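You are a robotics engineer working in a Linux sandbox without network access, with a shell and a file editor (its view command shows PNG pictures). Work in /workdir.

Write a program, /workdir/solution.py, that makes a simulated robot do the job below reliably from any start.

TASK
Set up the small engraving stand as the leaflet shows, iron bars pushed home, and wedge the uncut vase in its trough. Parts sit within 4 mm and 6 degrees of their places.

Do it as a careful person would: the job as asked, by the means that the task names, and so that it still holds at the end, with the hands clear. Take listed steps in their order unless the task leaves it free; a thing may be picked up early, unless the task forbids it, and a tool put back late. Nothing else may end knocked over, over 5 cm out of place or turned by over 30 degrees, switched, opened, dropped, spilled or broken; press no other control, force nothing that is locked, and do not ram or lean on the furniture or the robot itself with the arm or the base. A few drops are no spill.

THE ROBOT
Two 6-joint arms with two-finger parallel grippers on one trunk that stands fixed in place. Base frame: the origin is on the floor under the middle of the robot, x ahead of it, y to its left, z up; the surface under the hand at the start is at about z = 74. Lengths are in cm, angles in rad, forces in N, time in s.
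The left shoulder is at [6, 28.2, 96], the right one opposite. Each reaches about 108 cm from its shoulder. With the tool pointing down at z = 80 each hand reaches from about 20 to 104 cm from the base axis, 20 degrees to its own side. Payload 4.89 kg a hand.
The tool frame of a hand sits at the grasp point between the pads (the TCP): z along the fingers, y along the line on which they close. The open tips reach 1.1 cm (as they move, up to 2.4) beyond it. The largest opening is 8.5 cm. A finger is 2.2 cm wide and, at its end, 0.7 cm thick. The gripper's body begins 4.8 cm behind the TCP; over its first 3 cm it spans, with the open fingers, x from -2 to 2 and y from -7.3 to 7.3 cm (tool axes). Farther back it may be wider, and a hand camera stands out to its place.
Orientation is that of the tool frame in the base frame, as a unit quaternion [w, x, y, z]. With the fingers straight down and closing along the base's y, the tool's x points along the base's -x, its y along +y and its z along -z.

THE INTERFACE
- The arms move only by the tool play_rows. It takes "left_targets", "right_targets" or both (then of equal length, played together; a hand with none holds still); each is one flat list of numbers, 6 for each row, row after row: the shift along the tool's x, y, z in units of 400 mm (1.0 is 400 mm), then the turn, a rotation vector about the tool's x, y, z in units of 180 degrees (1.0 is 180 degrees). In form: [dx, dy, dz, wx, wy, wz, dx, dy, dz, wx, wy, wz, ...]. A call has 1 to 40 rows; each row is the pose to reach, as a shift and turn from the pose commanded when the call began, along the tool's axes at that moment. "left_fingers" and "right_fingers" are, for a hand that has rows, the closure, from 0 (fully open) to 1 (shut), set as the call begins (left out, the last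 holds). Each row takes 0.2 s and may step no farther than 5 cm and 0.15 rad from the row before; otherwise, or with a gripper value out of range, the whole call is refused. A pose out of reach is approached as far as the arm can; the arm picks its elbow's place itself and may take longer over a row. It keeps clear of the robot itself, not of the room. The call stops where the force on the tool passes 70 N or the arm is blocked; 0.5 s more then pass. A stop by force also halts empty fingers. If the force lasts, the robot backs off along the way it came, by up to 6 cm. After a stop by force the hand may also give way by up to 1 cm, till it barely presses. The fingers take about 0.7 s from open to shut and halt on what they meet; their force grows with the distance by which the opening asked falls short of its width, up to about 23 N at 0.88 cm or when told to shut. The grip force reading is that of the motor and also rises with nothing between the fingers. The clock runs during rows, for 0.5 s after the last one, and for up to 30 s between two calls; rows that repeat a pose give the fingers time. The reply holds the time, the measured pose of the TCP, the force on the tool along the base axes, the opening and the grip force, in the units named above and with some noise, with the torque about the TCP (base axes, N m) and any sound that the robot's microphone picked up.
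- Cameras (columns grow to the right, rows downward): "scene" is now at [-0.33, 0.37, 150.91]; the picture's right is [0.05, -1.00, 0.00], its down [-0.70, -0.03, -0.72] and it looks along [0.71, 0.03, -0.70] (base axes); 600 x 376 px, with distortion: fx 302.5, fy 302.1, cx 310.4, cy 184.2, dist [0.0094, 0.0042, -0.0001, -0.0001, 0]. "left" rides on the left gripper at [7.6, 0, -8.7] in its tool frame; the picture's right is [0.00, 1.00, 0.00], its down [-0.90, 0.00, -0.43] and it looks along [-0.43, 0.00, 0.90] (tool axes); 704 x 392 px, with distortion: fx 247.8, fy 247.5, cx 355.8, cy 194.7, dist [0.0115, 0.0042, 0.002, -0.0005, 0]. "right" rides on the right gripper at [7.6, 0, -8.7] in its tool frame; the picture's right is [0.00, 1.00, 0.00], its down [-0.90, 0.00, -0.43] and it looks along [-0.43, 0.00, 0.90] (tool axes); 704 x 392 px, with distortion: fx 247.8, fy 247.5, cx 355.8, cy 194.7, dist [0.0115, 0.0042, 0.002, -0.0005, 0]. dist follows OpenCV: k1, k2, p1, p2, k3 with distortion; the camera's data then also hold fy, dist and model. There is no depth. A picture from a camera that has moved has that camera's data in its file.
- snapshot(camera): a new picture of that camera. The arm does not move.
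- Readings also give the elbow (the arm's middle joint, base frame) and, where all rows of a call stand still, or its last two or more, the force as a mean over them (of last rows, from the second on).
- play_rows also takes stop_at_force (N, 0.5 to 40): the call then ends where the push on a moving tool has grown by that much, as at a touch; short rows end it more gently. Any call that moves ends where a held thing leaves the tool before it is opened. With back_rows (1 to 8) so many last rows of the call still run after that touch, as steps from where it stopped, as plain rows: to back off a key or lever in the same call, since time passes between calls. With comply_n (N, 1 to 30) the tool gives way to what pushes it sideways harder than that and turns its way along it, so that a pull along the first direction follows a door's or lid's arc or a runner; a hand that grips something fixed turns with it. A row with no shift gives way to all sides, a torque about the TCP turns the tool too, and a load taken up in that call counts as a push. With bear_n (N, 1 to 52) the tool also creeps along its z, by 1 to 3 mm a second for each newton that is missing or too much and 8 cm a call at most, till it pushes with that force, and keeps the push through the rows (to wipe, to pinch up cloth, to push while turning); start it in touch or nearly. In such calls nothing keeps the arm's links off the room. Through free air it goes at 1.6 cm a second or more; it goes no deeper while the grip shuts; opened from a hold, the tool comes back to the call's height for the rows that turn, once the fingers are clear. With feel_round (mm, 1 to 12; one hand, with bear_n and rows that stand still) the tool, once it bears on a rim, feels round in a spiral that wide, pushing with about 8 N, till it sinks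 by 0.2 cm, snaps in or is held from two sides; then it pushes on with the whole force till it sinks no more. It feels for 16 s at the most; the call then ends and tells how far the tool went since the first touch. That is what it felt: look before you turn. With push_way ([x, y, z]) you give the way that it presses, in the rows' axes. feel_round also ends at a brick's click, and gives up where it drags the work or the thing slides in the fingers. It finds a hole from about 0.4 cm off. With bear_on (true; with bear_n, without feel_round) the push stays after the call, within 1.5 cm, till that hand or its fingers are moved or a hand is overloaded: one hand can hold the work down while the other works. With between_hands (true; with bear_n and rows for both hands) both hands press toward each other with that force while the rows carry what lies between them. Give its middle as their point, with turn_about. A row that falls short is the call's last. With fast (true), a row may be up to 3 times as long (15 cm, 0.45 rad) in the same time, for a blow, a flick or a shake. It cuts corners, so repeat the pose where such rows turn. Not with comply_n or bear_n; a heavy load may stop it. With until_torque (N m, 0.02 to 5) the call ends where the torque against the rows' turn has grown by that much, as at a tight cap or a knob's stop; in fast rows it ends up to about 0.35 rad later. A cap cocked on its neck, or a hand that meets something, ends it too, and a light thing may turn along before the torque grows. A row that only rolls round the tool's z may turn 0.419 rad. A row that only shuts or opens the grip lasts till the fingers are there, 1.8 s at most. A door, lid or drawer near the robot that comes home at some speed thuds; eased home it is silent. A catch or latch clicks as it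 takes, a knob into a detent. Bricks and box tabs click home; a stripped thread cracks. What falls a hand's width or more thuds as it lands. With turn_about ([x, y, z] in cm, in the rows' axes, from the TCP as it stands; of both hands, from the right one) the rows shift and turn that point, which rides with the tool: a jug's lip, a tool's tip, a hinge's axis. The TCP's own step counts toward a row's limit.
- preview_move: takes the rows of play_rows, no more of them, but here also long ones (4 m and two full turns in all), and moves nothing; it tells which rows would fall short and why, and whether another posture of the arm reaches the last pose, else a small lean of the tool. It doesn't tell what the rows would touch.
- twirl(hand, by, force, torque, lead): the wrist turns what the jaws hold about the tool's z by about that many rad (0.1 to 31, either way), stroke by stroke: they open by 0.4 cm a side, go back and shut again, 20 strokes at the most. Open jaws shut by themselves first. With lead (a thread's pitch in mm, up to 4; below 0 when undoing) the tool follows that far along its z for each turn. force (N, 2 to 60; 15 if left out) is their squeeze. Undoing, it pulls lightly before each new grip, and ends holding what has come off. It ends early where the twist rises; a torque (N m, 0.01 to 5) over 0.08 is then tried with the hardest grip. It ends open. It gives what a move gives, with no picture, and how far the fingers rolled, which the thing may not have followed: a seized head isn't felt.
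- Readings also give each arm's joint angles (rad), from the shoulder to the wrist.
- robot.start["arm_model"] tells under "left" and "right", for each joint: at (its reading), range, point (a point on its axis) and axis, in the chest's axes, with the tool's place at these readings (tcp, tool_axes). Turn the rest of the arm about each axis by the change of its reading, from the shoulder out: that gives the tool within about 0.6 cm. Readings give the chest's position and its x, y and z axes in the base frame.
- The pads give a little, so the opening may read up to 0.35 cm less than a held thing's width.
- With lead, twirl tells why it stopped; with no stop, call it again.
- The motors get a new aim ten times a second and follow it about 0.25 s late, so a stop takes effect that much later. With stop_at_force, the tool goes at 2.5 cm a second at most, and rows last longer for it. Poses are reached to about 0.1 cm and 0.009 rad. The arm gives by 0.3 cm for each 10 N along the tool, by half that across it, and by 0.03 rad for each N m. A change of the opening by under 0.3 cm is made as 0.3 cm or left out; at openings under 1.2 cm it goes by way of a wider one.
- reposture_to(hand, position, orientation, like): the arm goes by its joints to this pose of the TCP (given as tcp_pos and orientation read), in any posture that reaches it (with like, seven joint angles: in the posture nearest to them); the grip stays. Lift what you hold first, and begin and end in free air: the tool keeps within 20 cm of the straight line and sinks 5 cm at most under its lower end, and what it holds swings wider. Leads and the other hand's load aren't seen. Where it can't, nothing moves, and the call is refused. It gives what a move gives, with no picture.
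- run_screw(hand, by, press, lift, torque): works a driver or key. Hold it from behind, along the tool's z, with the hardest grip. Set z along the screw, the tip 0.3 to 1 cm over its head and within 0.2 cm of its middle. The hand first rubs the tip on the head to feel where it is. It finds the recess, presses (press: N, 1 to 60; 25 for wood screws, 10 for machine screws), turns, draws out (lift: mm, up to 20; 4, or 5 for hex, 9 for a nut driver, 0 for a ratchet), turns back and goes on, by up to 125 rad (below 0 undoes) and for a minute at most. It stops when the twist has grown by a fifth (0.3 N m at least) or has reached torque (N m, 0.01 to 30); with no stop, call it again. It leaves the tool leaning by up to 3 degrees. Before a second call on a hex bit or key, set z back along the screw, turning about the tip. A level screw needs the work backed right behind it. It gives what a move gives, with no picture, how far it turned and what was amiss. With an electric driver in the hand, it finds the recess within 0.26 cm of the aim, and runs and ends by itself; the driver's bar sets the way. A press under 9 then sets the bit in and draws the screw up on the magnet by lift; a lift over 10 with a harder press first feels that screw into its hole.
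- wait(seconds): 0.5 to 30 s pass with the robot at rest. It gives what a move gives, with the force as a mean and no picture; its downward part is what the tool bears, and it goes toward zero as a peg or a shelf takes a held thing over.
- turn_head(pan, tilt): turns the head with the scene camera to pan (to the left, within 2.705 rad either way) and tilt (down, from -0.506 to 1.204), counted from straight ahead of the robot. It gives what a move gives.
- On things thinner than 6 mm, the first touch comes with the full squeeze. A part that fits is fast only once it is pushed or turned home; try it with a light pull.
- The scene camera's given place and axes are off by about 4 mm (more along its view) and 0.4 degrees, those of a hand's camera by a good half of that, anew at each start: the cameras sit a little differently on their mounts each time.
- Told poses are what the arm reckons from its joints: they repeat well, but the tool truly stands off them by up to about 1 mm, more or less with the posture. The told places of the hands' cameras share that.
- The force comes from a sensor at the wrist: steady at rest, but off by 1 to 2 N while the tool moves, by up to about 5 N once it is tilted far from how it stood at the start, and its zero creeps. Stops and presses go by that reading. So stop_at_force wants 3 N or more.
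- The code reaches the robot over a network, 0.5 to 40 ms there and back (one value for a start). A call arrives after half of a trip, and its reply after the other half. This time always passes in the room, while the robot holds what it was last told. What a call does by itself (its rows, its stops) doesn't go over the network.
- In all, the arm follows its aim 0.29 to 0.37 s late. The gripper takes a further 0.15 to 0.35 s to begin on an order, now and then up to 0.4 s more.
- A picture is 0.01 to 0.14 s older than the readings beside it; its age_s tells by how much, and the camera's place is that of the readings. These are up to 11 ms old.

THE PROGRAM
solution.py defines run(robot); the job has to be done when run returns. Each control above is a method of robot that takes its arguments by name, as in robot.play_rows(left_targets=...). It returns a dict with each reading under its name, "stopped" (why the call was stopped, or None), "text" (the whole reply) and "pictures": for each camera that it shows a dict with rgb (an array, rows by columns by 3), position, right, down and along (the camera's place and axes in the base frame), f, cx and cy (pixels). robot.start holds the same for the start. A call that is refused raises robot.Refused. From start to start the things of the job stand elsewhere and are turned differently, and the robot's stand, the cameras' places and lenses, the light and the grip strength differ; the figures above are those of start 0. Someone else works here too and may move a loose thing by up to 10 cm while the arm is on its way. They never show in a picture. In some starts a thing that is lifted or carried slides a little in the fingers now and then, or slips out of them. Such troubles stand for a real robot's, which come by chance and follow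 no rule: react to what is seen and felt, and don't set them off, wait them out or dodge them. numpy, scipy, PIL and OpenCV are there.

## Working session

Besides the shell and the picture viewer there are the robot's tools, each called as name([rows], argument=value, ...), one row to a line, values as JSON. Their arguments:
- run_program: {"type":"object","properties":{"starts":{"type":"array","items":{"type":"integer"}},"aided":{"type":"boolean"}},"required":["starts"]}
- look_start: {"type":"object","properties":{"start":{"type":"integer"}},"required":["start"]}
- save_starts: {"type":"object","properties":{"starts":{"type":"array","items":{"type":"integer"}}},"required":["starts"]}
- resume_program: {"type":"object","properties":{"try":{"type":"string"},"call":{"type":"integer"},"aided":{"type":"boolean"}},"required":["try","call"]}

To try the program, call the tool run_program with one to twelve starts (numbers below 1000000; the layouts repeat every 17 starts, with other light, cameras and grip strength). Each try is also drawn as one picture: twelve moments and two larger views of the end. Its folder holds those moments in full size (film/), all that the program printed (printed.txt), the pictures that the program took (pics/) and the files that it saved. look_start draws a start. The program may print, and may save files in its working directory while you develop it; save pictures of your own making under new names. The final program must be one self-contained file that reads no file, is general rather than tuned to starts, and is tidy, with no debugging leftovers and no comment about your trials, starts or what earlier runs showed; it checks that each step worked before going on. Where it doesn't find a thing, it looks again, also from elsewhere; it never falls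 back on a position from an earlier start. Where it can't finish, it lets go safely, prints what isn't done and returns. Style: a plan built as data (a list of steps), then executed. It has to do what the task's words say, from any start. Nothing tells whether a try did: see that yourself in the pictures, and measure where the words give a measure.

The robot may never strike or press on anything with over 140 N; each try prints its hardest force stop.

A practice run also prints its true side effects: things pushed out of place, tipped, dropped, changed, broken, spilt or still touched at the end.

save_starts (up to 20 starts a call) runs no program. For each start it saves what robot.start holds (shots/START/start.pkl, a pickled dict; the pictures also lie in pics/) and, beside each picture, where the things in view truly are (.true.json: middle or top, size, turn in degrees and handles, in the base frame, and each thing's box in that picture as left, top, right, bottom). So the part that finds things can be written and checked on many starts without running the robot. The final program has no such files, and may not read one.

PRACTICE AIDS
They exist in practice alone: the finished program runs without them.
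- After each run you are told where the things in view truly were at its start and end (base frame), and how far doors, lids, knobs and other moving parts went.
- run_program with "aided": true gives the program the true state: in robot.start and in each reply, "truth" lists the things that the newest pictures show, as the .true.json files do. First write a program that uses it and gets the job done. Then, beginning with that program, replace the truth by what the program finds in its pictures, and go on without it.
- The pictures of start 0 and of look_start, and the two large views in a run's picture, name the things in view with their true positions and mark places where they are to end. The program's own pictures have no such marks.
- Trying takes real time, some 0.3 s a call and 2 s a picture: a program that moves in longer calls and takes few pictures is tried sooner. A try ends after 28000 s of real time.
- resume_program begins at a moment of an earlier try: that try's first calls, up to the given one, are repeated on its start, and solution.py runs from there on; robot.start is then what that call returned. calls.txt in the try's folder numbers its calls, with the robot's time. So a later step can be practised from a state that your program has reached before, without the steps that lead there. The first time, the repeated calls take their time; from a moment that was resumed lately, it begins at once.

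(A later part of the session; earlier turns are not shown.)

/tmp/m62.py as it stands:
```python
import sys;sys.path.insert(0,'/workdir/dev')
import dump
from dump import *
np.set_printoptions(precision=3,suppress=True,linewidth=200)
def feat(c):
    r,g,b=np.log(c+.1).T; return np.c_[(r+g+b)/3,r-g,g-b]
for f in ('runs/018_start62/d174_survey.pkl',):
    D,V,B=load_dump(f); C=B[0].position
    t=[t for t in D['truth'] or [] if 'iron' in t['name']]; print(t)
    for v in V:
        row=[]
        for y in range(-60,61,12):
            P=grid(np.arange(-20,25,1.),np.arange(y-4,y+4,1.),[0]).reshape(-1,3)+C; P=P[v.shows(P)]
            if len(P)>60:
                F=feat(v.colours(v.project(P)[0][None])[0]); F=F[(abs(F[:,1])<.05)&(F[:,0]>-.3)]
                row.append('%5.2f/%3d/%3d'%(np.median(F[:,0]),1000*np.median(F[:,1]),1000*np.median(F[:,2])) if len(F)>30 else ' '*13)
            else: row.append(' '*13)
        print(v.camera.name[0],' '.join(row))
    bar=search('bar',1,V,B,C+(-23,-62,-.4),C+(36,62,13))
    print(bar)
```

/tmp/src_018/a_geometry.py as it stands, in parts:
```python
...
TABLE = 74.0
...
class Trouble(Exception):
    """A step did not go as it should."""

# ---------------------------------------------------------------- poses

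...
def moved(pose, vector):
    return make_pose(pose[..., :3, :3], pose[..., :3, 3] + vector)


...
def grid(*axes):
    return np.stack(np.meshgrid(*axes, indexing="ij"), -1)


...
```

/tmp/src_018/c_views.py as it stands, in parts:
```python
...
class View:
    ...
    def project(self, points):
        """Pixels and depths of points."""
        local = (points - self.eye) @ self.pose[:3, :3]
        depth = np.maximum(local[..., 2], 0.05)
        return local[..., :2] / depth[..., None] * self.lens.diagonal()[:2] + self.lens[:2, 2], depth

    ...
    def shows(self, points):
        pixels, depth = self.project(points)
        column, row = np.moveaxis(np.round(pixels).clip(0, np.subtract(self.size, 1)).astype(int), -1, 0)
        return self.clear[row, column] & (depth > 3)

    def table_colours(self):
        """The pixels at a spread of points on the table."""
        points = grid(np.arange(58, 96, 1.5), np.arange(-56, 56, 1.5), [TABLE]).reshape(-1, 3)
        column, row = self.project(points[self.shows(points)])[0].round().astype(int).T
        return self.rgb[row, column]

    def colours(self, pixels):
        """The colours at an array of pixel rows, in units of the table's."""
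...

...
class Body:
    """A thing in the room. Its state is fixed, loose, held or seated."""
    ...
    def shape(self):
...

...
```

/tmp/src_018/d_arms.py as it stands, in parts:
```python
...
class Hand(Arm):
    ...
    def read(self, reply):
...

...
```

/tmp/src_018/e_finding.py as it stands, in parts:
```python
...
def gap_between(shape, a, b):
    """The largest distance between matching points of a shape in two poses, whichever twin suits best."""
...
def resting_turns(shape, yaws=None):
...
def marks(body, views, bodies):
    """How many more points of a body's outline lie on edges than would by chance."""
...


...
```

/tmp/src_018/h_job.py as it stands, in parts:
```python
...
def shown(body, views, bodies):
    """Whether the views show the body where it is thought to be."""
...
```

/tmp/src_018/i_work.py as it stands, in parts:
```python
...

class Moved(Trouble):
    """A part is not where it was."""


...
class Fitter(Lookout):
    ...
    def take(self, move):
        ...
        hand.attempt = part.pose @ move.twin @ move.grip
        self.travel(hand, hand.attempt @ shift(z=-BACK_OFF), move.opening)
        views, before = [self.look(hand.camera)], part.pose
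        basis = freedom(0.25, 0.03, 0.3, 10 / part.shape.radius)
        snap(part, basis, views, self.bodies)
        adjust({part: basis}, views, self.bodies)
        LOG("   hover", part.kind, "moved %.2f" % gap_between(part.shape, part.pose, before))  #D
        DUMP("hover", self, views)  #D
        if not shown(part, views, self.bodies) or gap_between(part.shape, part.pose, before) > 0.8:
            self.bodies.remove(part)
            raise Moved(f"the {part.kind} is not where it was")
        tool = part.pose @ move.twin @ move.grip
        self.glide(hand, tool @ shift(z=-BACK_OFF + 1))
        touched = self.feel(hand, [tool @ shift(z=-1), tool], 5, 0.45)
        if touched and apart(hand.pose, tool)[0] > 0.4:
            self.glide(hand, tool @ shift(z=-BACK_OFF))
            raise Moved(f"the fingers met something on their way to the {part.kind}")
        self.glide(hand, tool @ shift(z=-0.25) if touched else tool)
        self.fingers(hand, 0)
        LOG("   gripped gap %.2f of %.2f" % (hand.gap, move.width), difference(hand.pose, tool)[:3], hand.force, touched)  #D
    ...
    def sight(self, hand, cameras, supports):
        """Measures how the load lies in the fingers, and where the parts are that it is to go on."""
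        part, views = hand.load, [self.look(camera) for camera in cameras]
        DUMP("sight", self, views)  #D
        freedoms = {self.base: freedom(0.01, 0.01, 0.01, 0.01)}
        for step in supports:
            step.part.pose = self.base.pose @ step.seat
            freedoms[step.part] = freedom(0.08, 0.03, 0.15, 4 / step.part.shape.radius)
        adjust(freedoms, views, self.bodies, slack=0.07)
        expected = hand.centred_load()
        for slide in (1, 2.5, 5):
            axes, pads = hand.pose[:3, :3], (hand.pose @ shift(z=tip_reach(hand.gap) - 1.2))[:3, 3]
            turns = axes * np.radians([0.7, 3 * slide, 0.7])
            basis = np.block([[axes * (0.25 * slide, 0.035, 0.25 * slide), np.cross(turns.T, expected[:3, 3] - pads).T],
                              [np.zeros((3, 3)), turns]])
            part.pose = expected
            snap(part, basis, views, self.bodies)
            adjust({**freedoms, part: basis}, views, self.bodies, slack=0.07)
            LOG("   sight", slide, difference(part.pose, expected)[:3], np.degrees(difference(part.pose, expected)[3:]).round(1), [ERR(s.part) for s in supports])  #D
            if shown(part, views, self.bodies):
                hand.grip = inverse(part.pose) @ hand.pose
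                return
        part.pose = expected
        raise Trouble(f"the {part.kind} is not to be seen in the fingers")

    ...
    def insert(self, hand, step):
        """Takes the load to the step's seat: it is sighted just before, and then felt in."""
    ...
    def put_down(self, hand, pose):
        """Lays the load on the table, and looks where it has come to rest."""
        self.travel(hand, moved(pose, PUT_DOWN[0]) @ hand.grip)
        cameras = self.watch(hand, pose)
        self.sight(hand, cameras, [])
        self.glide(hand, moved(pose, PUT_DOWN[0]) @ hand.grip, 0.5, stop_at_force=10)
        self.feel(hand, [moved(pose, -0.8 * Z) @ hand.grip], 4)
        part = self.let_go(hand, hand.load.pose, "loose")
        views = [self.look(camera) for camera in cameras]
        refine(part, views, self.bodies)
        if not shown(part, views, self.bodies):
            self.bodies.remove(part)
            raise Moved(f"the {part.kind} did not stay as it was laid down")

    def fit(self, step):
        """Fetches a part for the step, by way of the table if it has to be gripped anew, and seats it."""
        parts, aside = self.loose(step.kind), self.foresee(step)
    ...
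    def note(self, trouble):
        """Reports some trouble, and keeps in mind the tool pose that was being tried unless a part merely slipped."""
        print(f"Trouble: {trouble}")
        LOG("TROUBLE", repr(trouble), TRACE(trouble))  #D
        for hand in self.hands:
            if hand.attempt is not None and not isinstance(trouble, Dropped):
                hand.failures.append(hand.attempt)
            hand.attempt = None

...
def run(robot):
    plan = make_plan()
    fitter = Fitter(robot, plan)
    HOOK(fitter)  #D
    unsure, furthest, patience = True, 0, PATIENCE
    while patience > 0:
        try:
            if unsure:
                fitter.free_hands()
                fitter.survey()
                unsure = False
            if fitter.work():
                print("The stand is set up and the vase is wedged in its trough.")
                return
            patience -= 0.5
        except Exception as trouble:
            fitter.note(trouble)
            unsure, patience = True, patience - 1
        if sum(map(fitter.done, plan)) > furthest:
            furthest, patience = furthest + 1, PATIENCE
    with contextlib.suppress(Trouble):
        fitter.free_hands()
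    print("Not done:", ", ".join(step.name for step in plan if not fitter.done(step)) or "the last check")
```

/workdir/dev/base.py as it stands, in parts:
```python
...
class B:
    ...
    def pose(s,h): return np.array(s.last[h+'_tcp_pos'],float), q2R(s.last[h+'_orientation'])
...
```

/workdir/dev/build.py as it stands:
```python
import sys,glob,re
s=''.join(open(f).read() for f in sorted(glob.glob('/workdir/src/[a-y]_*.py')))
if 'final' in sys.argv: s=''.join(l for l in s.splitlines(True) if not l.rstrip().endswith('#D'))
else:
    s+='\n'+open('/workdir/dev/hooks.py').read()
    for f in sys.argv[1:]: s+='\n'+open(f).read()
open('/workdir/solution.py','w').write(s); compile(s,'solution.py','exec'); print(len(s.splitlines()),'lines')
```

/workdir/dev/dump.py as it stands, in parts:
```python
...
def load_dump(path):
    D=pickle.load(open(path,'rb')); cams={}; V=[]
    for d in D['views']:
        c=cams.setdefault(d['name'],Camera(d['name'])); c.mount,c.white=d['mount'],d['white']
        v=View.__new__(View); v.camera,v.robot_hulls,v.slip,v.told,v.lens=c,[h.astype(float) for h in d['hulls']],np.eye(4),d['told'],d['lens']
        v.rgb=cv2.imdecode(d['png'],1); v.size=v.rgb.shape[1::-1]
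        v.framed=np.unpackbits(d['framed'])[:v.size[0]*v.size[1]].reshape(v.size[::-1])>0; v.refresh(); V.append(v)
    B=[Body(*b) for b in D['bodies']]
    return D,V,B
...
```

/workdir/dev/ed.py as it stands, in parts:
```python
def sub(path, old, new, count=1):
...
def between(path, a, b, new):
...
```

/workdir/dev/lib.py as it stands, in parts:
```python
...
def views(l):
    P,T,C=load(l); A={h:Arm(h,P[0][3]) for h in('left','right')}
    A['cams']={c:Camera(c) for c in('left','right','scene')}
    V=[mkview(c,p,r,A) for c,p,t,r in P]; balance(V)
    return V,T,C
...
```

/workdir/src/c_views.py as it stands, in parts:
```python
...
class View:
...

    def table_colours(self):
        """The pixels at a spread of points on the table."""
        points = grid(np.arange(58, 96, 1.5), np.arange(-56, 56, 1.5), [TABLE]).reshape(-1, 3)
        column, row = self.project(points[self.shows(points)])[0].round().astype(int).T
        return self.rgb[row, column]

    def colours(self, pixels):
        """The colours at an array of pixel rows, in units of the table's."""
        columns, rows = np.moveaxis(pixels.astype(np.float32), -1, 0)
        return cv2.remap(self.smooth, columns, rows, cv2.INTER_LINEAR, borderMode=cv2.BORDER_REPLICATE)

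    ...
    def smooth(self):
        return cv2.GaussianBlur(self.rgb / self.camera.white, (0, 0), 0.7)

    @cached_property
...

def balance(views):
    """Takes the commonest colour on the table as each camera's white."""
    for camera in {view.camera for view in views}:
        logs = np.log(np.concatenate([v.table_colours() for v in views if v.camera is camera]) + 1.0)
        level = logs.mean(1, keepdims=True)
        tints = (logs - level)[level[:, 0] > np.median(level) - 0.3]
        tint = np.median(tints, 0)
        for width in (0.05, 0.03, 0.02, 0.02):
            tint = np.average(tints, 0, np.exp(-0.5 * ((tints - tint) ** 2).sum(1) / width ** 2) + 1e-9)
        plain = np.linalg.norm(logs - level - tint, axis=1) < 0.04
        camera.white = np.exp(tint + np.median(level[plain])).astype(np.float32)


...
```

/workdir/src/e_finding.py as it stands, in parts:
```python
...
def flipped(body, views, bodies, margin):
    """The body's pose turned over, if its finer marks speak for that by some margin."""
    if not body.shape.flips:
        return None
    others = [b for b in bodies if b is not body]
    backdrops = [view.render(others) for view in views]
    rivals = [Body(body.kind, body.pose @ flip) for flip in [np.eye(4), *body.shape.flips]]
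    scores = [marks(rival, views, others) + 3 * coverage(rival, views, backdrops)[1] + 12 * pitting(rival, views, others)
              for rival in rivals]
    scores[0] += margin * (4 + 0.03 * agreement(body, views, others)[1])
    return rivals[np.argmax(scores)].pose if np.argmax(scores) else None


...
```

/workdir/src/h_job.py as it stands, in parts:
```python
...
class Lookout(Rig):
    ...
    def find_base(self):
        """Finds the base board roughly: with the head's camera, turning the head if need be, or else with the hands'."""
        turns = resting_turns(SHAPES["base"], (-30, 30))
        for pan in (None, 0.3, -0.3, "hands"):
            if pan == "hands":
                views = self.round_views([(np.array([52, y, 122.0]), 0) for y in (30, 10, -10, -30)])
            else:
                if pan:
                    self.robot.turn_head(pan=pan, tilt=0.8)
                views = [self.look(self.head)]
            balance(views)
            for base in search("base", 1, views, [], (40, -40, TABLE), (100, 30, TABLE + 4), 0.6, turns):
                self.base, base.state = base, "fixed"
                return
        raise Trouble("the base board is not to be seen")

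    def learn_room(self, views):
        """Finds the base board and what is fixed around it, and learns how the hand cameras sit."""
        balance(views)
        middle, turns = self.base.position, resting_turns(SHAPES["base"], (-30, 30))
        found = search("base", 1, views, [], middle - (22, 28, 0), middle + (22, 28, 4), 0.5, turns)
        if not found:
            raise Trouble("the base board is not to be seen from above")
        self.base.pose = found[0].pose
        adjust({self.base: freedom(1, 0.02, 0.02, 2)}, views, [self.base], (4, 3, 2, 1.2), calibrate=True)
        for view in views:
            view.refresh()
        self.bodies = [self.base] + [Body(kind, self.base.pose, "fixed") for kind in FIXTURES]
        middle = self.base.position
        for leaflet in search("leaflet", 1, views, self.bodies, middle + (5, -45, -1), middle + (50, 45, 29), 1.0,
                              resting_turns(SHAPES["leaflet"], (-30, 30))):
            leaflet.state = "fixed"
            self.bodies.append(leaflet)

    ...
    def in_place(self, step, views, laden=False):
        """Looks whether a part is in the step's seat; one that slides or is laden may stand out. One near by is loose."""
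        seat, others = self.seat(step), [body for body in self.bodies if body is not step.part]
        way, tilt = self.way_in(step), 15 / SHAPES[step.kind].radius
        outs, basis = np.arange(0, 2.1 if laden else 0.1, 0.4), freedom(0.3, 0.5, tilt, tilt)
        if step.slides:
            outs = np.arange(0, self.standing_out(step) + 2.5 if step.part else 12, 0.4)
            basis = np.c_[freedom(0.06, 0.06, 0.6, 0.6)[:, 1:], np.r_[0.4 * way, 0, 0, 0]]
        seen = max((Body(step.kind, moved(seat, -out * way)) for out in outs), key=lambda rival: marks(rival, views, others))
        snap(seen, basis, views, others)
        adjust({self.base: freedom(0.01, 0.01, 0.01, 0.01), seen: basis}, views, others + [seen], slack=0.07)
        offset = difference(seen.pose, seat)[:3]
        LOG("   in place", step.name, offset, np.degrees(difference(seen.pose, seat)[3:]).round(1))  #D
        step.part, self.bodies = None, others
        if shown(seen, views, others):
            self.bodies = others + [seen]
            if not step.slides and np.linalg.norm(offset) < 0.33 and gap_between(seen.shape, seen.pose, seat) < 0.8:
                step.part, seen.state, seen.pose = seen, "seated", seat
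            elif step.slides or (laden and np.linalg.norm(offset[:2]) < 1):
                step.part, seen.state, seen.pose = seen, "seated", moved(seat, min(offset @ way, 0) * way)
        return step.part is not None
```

```bash
cd /workdir && grep -n -A3 "^def grid" src/a_geometry.py && cat > /tmp/e.py <<'E'
import sys;sys.path.insert(0,'/workdir/dev')
from ed import *
between('c_views','    def table_colours(self):','    def colours(self','''    def samples(self, points):
        """Those of some points that are in view, each with the logarithm of its pixel."""
        points = points[self.shows(points)]
        column, row = self.project(points)[0].round().astype(int).T
        return np.c_[points, np.log(self.rgb[row, column] + 1.0)]

''')
sub('c_views','''        return cv2.GaussianBlur(self.rgb / self.camera.white, (0, 0), 0.7)
''','''        pixels = grid(*(np.linspace(0, size, 24) for size in self.size), [1])[:, :, 0].swapaxes(0, 1)
        rays = pixels @ (self.pose[:3, :3] @ np.linalg.inv(self.lens)).T
        slants = np.maximum(-rays[..., 2:], np.linalg.norm(rays[..., :2], axis=-1, keepdims=True))
        white = np.exp(light_terms(self.eye + rays * (self.eye[2] - TABLE) / slants) @ self.camera.white)
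        return cv2.GaussianBlur(self.rgb / cv2.resize(white.astype(np.float32), self.size), (0, 0), 0.7)
''')
between('c_views','def balance(views):','# ------','''def light_terms(points):
    """The terms of the polynomial by which the light changes over the table."""
    ahead, left = ((points[..., 0] - 70) / 40).clip(-1, 1), (points[..., 1] / 60).clip(-1.3, 1.1)
    return np.stack([np.ones_like(left), ahead, left, left ** 2, left ** 3], -1)


def balance(views, middle):
    """Takes the commonest colour on the table about some point as each camera's white, and fits how it changes."""
    points = grid(middle[0] + np.arange(-19, 30, 1.5), middle[1] + np.arange(-61, 62, 1.5), [TABLE]).reshape(-1, 3)
    for camera in {view.camera for view in views}:
        seen, logs = np.hsplit(np.concatenate([view.samples(points) for view in views if view.camera is camera]), 2)
        terms, level = light_terms(seen), logs.mean(1, keepdims=True)
        tint = np.median((logs - level)[level[:, 0] > np.median(level) - 0.3], 0)
        errors = logs - tint - np.median(level)
        for width in (0.05, 0.03, 0.02, 0.02, 0.02, 0.02):
            level = errors.mean(1, keepdims=True)
            weighted = terms.T * np.exp(-0.5 * ((errors - level) ** 2).sum(1) / width ** 2 - 0.5 * (level[:, 0] / 0.25) ** 2)
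            camera.white = np.linalg.solve(weighted @ terms + np.diag([1e-6, 5, 5, 5, 5]), weighted @ logs)
            errors = logs - terms @ camera.white


''')
sub('h_job','''            balance(views)
            for base''','''            balance(views, (72, 0))
            for base''')
sub('h_job','''        balance(views)
        middle, turns = self.base.position, resting_turns(SHAPES["base"], (-30, 30))
''','''        middle, turns = self.base.position, resting_turns(SHAPES["base"], (-30, 30))
        balance(views, middle)
''')
E
python /tmp/e.py && sed -i "s/; balance(V)$/; balance(V[4:],C); balance([V[3]],(72,0))/" dev/lib.py && sed -i "s/^    B=\[Body(\*b) for b in D\['bodies'\]\]/&\n    for c in cams.values():\n        if c.white.ndim==1: c.white=np.r_[[np.log(c.white)],np.zeros((4,3))]/" dev/dump.py && sed -i 's/^    D,V,B=load_dump(f); C=B\[0\].position/&; balance(V,C); import lib; lib.VLOG=print/' /tmp/m62.py && OMP_NUM_THREADS=1 python /tmp/m62.py
```

```text
88:def grid(*axes):
89-    return np.stack(np.meshgrid(*axes, indexing="ij"), -1)
90-
91-
[{'name': 'iron bar', 'centre': [64.4, 3.4, 88.8], 'size': [1.6, 17.5, 1.6], 'yaw': -90.0, 'tilt': 0, 'foot_top_z': [88.0, 89.6]}, {'name': 'iron bar', 'centre': [53.5, -57.1, 74.7], 'size': [1.6, 17.5, 1.6], 'yaw': -30.0, 'tilt': 1, 'foot_top_z': [73.7, 75.7]}]
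l                                           -0.11/-11/  4               -0.14/ -1/ 21  0.07/ -1/  1  0.07/  0/  2  0.08/ -2/  1  0.09/ -1/  1  0.11/  4/  0
l                                                         -0.19/ -6/  8 -0.09/ -2/  9  0.03/  0/  0  0.03/  0/  2  0.03/ -4/  2  0.04/ -2/  0  0.06/  3/  1
l                              0.10/ -5/  6  0.04/ -6/  0  0.16/  0/ -4  0.20/  0/ -2  0.18/  0/ -4  0.14/  0/  1  0.13/ -4/  1  0.15/ -1/  0  0.19/ -1/  2
l                0.01/-12/ 12 -0.07/  0/  9 -0.19/ -5/ 12 -0.09/  0/  8  0.11/  4/  4  0.14/  0/ -1  0.08/  1/  1  0.08/ -2/  0  0.11/  0/  0  0.12/  3/ -1
l                                                                        0.13/  2/  1  0.15/  0/ -1  0.08/  0/  1  0.08/ -1/  0  0.11/ -1/ -1  0.14/  0/ -2
l                                           -0.07/ -8/  8 -0.13/ -5/  8  0.18/  0/ -1  0.15/  0/ -1  0.10/  0/  1  0.08/ -2/  1  0.09/  1/  2              
l -0.01/-14/  0  0.09/ -7/  5  0.10/ -5/  6  0.13/ -4/ -2  0.14/  0/ -3  0.18/  0/ -2  0.12/ -1/ -2  0.07/  0/  1  0.08/  0/  0  0.10/ -1/  0              
r  0.12/ -1/ -3  0.12/  1/  0  0.16/  3/ -3  0.03/ -4/  2  0.05/  0/ -2  0.09/  1/  2  0.23/  1/ -2                                                        
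r  0.07/ -2/ -1  0.11/  1/  0  0.15/  1/  0  0.05/ -5/ -2  0.06/  0/ -3  0.10/ -1/  0  0.15/  0/ -3                                                        
r  0.00/ -7/  6  0.11/  2/  3  0.18/  2/  0  0.07/ -4/ -1  0.09/ -1/ -1  0.12/ -1/  0  0.12/ -1/  0  0.08/ -1/  6  0.11/ -6/  1                            
r  0.09/ -1/ -1  0.10/  3/ -1  0.14/  3/ -1  0.02/ -4/  1  0.01/  1/  0  0.05/  0/  6  0.14/ -3/  0  0.13/  0/ -2  0.18/ -1/ -2  0.22/ -1/ -7              
r  0.08/ -7/  3  0.10/ -1/  3  0.17/  2/  0 -0.00/ -4/ 12  0.04/  1/  3  0.09/  0/  7  0.19/ -2/  0  0.14/ -2/  1  0.14/ -3/ -2  0.17/ -3/-10  0.19/ -2/-11
r  0.09/ -6/  7  0.15/  3/  0  0.19/  3/ -1  0.08/ -4/  3  0.08/  0/  1  0.12/  0/  4                                                                      
r                              0.15/  2/ -1  0.05/ -4/  1  0.06/  0/ -1  0.12/  0/  0  0.16/ -2/ -1  0.16/ -2/  1                                          
r                0.02/ -2/  4  0.12/  5/  0  0.00/ -4/ 10  0.07/ -1/  0  0.12/  0/  1  0.13/ -2/  0  0.09/  0/  6  0.11/ -6/  2  0.17/ -5/ -6  0.20/ -4/ -8
bar [[0.17, 0.7, 0.29, 0.55], [0.15, 0.68, 0.29, 0.55], [0.17, 0.7, 0.29, 0.52], [0.11, 0.66, 0.29, 0.52], [0.15, 0.69, 0.32, 0.53], [0.18, 0.71, 0.26, 0.51]] [ 53.173 -58.079  74.471]
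bar [[-0.11, 0.64, 0.27, 0.45]] [ 52.058 -59.653  74.773]
bar [[-0.03, 0.7, 0.26, 0.41], [-0.24, 0.42, 0.08, 0.31], [-0.24, 0.41, 0.08, 0.31], [-0.13, 0.43, 0.06, 0.29], [-0.14, 0.43, 0.06, 0.29], [-0.17, 0.39, 0.03, 0.28]] [ 56.473 -52.143  74.588]
bar [[-0.25, 0.4, 0.1, 0.32], [-0.23, 0.43, 0.09, 0.32], [-0.25, 0.41, 0.08, 0.3], [-0.22, 0.42, 0.09, 0.3], [-0.24, 0.4, 0.06, 0.3], [-0.24, 0.4, 0.06, 0.3]] [ 61.951 -50.386  74.385]
[Body(kind='bar', pose=array([[ -0.872,  -0.009,   0.489,  53.173],
       [  0.489,  -0.016,   0.872, -58.079],
       [  0.   ,   1.   ,   0.018,  74.471],
       [  0.   ,   0.   ,   0.   ,   1.   ]]), state='loose')]
```

```bash
cd /workdir; export OMP_NUM_THREADS=1; (python dev/t_find.py 0 1 2 3 4 5 6 7 8 > /tmp/f1.txt 2>&1 & python dev/t_find.py 9 10 11 12 13 14 15 16 > /tmp/f2.txt 2>&1; wait); cat /tmp/f1.txt /tmp/f2.txt | grep -v "^[0-9]* base" | sed 's/  */ /g' | cut -c1-230; grep -h "^[0-9]* base" /tmp/f1.txt /tmp/f2.txt | tr '\n' ' ' | sed 's/  */ /g'
```

```text
 plank 0.93/0.66 vase 0.65/0.40 wedge 0.86/0.55 bearer 0.85/0.55 0.83/0.51 leg 0.78/0.49 0.81/0.48 0.78/0.46 0.78/0.51 cleat 0.81/0.60 bar 0.81/0.44 0.66/0.33 plank up 1
 t 24 base [-0.01 0.03 -0.02] wedge down [-1. -0. -0.] ['bar [-0.16 0.08 -0.01]', 'bar [-0.17 0.05 0.05]']
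 plank 0.94/0.61 vase 0.67/0.35 wedge 0.88/0.50 bearer 0.82/0.54 0.86/0.50 leg 0.78/0.50 0.79/0.53 0.78/0.51 0.80/0.50 cleat 0.81/0.53 bar 0.78/0.36 0.74/0.39 plank up 1
 t 24 base [ 0. -0.07 -0.03] wedge down [-1. 0. -0.] ['plank [ 0.02 -0.18 0.03]']
 plank 0.88/0.58 vase 0.68/0.39 wedge 0.87/0.58 bearer 0.86/0.52 0.83/0.59 leg 0.78/0.55 0.80/0.57 0.81/0.53 0.83/0.54 cleat 0.79/0.63 bar 0.89/0.52 0.80/0.52 plank up 1
 t 23 base [-0.01 0.02 -0.02] wedge down [-1. -0. 0.] []
 plank 0.90/0.62 vase 0.65/0.36 wedge 0.88/0.46 bearer 0.84/0.58 0.85/0.55 leg 0.77/0.50 0.81/0.50 0.80/0.56 0.85/0.51 cleat 0.85/0.54 bar 0.84/0.47 0.78/0.38 plank up 1
 t 24 base [-0.11 0.06 -0.03] wedge down [-1. -0. 0.] ['leg [-0.18 0.15 0. ]']
 plank 0.93/0.58 vase 0.66/0.36 wedge 0.89/0.57 bearer 0.83/0.51 0.83/0.55 leg 0.76/0.52 0.74/0.49 0.77/0.50 0.67/0.46 cleat 0.84/0.60 bar 0.78/0.53 0.82/0.32 plank up 1
 t 25 base [-0.05 0.04 -0.02] wedge down [-1. -0. -0.] ['leg [ 0.01 0.17 -0.01]']
 plank 0.93/0.64 vase 0.67/0.36 wedge 0.87/0.50 bearer 0.82/0.50 0.84/0.52 leg 0.73/0.53 0.78/0.46 0.78/0.48 0.82/0.49 cleat 0.82/0.47 bar 0.78/0.43 0.81/0.49 plank up 1
 t 27 base [ 0.05 0.07 -0.03] wedge down [-1. 0. -0.] ['leg [0.05 0.17 0.01]']
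 plank 0.89/0.60 vase 0.72/0.40 wedge 0.87/0.54 bearer 0.81/0.52 0.80/0.52 leg 0.84/0.45 0.76/0.50 0.75/0.47 0.67/0.42 cleat 0.79/0.57 bar 0.64/0.37 0.64/0.36 plank up 1
 t 26 base [ 0.08 -0.02 -0.03] wedge down [-1. 0. 0.] ['leg [0.04 0.19 0. ]']
 plank 0.91/0.60 vase 0.70/0.38 wedge 0.83/0.51 bearer 0.83/0.54 0.83/0.55 leg 0.79/0.45 0.79/0.51 0.83/0.50 0.77/0.45 cleat 0.80/0.65 bar 0.81/0.46 0.72/0.38 plank up 1
 t 25 base [ 0.06 0.04 -0.03] wedge down [-1. -0. 0.] []
 plank 0.92/0.63 vase 0.64/0.38 wedge 0.85/0.53 bearer 0.82/0.52 0.86/0.56 leg 0.78/0.49 0.78/0.43 0.78/0.51 0.75/0.45 cleat 0.84/0.54 bar 0.80/0.43 plank up 1
 t 34 base [ 0.01 -0.02 -0.03] wedge down [-1. 0. 0.] ['bar [ 2.19 -10.22 -1.4 ]']
 plank 0.85/0.56 vase 0.69/0.40 wedge 0.83/0.52 bearer 0.82/0.48 0.79/0.50 leg 0.86/0.52 0.78/0.49 0.81/0.44 0.76/0.48 cleat 0.80/0.55 bar 0.71/0.41 0.66/0.47 plank up 1
 t 24 base [-0.05 -0.01 -0.03] wedge down [-1. 0. 0.] ['bar [-0.07 0.12 -0.18]']
 plank 0.94/0.65 vase 0.67/0.38 wedge 0.81/0.51 bearer 0.84/0.56 0.84/0.55 leg 0.82/0.54 0.78/0.53 0.79/0.55 0.80/0.53 cleat 0.83/0.64 bar 0.82/0.54 0.78/0.51 plank up 1
 t 23 base [ 0.04 0.04 -0.03] wedge down [-1. -0. 0.] []
 plank 0.90/0.45 vase 0.65/0.29 wedge 0.87/0.52 bearer 0.77/0.46 0.81/0.53 leg 0.83/0.43 0.73/0.43 0.75/0.50 0.78/0.48 cleat 0.79/0.53 bar 0.77/0.40 0.71/0.32 plank up 1
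 t 29 base [-0. -0.02 -0.02] wedge down [-1. 0. 0.] ['bar [-0.03 0.17 -0.2 ]']
 plank 0.92/0.62 vase 0.67/0.36 wedge 0.80/0.42 bearer 0.84/0.45 0.80/0.47 leg 0.79/0.42 0.78/0.42 0.75/0.45 0.81/0.47 cleat 0.82/0.55 bar 0.76/0.48 0.78/0.48 plank up 1
 t 26 base [-0.07 0.03 -0.03] wedge down [-1. 0. 0.] []
 plank 0.92/0.63 vase 0.64/0.38 wedge 0.86/0.52 bearer 0.82/0.55 0.85/0.60 leg 0.80/0.46 0.80/0.46 0.77/0.51 0.79/0.52 cleat 0.81/0.60 bar 0.84/0.48 0.86/0.47 plank up 1
 t 24 base [ 0. 0.01 -0.02] wedge down [-0. -1. -0.] []
 plank 0.90/0.64 vase 0.69/0.40 wedge 0.82/0.51 bearer 0.82/0.56 0.84/0.54 leg 0.78/0.51 0.81/0.52 0.78/0.54 0.78/0.55 cleat 0.82/0.65 bar 0.78/0.53 0.77/0.51 plank up 1
 t 29 base [ 0.07 0.11 -0.02] wedge down [-1. -0. 0.] []
 plank 0.91/0.59 vase 0.68/0.34 wedge 0.89/0.53 bearer 0.84/0.52 0.85/0.49 leg 0.75/0.48 0.81/0.50 0.78/0.48 0.77/0.46 cleat 0.76/0.59 bar 0.75/0.39 0.75/0.39 plank up 1
 t 28 base [ 2.34 0.03 -0.02] wedge down [-1. -0. -0.] ['leg [-0.03 0.2 0. ]', 'bar [-0.2 0.18 0.05]', 'bar [-0.21 0.07 0.13]']
 plank 0.91/0.60 vase 0.62/0.34 wedge 0.86/0.53 bearer 0.86/0.55 0.84/0.55 leg 0.80/0.49 0.79/0.46 0.79/0.52 0.78/0.53 cleat 0.73/0.53 bar 0.79/0.40 0.77/0.41 plank up 1
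 t 29 base [ 0. 0.08 -0.04] wedge down [-1. -0. -0.] ['leg [-0.02 0.23 0. ]', 'bar [-0.03 0.16 -0.08]']
0 base [-0.2 -0.07 0. ] t 0.3 1 base [0.46 0.78 0. ] t 0.2 2 base [1.04 0.75 0. ] t 0.2 3 base [ 0.7 -1.18 0. ] t 0.2 4 base [ 0.61 -0.36 0. ] t 0.2 5 base [-0.14 -0.24 0. ] t 0.2 6 base [ 1.18 -0.18 0. ] t 0.2 7 base [ 0. -0.22 0. ] t 0.2 8 base [0.73 0.36 0. ] t 0.3 9 base [1.12 0.71 0. ] t 0.2 10 base [-0.37 0.05 0. ] t 0.2 11 base [-0.47 -0.63 0. ] t 0.2 12 base [ 0.51 -0.21 0. ] t 0.2 13 base [0.13 0.66 0. ] t 0.2 14 base [ 0.08 -0.16 0. ] t 0.2 15 base [ 2.25 -0.25 0. ] t 0.2 16 base [-0. -0.18 0. ] t 0.2 
```

```bash
cd /workdir && cat > /tmp/e.py <<'E'
import sys;sys.path.insert(0,'/workdir/dev')
from ed import *
sub('e_finding','''    if not body.shape.flips:
        return None''','''    if not body.shape.flips or body.state == "seated":
        return None''')
sub('h_job','''        seen = max((Body(step.kind, moved(seat, -out * way)) for out in outs), key=lambda rival: marks(rival, views, others))
''','''        rivals = [Body(step.kind, moved(seat, -out * way), "seated" if step.slides else "loose") for out in outs]
        seen = max(rivals, key=lambda rival: marks(rival, views, others))
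''')
sub('i_work','''        if not shown(part, views, self.bodies) or gap_between(part.shape, part.pose, before) > 0.8:
            self.bodies.remove(part)
            raise Moved(f"the {part.kind} is not where it was")
''','''        if not shown(part, views, self.bodies):
            self.bodies.remove(part)
            raise Trouble(f"the {part.kind} is not where it was")
        if gap_between(part.shape, part.pose, before) > 0.8:
            raise Shifted(f"the {part.kind} lies a little off")
''')
sub('i_work','''class Moved(Trouble):
    """A part is not where it was."""''','''class Shifted(Trouble):
    """A close look has shown a part so far from where it seemed that its grip has to be planned anew."""''')
s=open('/workdir/src/i_work.py').read().replace('raise Moved(','raise Trouble(')
open('/workdir/src/i_work.py','w').write(s)
sub('i_work','not isinstance(trouble, Dropped):','not isinstance(trouble, (Dropped, Shifted)):')
sub('i_work','unless a part merely slipped."""','unless a part merely moved."""')
sub('i_work','unsure, patience = True, patience - 1','unsure, patience = not isinstance(trouble, Shifted), patience - 1')
E
python /tmp/e.py; grep -n "Moved" src/*.py; for s in 60 63 64 65 66 67 68 69 70 71; do echo "== $s $(tail -1 runs/018_start$s/log.txt | cut -c1-16)"; dev/lg.sh 018_start$s 130 | grep "TROUBLE\|SNAG\|edge out\|watch False\|press \|FLIP\|by table" | sed 's/TROUBLE //; s/ cost.*//' | cut -d' ' -f1,3- | tr '\n' ';'; echo; done; grep -h "hover" runs/018_*/log.txt | awk '{print $(NF-2), $NF}' | sort -k2 -n -r | head -24 | tr '\n' ';'
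```

```text
== 60 [155 1092|146] s
[16 rear left leg by table cleat left;[21 rear left leg by table wedge right;[22 watch False;
== 63 [233 1514|211] s
[16 rear left leg by table bar left;[17 watch False;[19 rear left leg by table wedge right;[25 Dropped('the leg slipped out of the fingers') ;[97 Dropped('the plank slipped out of the fingers') ;[173 Dropped('the vase slipped out of the fingers') ;[196 Dropped('the wedge slipped out of the fingers') ;
== 64 [157 1215|330] s

== 65 [208 1341|213] s
[16 rear left leg by table wedge right;[17 watch False;[40 front right leg by table leg left;
== 66 [179 1131|164] s
[38 Dropped('the leg slipped out of the fingers') ;[128 Dropped('the cleat slipped out of the fingers') ;
== 67 [148 1024|157] s
[16 rear left leg by table wedge right;[17 watch False;[97 FLIPPED bar;
== 68 [164 1069|138] s
[16 rear left leg by table wedge left;
== 69 [165 1076|150] s
[16 rear left leg by table wedge right;[17 watch False;
== 70 [211 1404|210] s
[16 rear left leg by table wedge right;[17 watch False;[65 Dropped('the bearer slipped out of the fingers') ;[80 right bearer by table bearer left;[81 Dropped('the bearer slipped out of the fingers') ;[96 right bearer by table bearer left;[116 Dropped('the bar slipped out of the fingers') ;
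== 71 [148 1013|133] s
[16 rear left leg by table wedge right;[17 watch False;
leg 0.32;leg 0.29;leg 0.27;wedge 0.26;wedge 0.26;leg 0.25;leg 0.23;bar 0.23;bar 0.23;wedge 0.21;bearer 0.21;bearer 0.21;bar 0.21;wedge 0.20;wedge 0.20;leg 0.20;bar 0.20;bar 0.20;plank 0.19;leg 0.19;cleat 0.19;wedge 0.18;leg 0.18;leg 0.18;
```

```bash
cd /workdir; export OMP_NUM_THREADS=1; python dev/build.py && python -m pyflakes solution.py 2>&1 | head; timeout 500 python dev/fake.py -q 11 4 2>&1 | tail -8 | cut -c1-200
```

```text
2083 lines
python3.13: No module named pyflakes
11: leg by table bar R10.9(1>1) NOWATCH leg L3.1(38>40) leg R1.1(0>0) leg L1.0(0>0) leg L1.2(0>0) bea L2.0(0>0) bea L2.3(0>0) pla R1.6(0>0) bar R4.7(1>0) bar L5.1(2>0) cle R1.4(0>0) vas R1.8(1>2) wed 
4: leg by table bar L13.4(2>1) leg L0.9(0>0) leg L0.9(0>0) leg L0.9(0>0) leg L1.0(0>0) bea L2.0(0>0) bea R2.3(10>10) pla R1.4(0>0) bar L4.7(1>0) bar L4.9(1>0) cle R1.9(0>0) vas R1.9(0>2) wed R5.2(40>5
```

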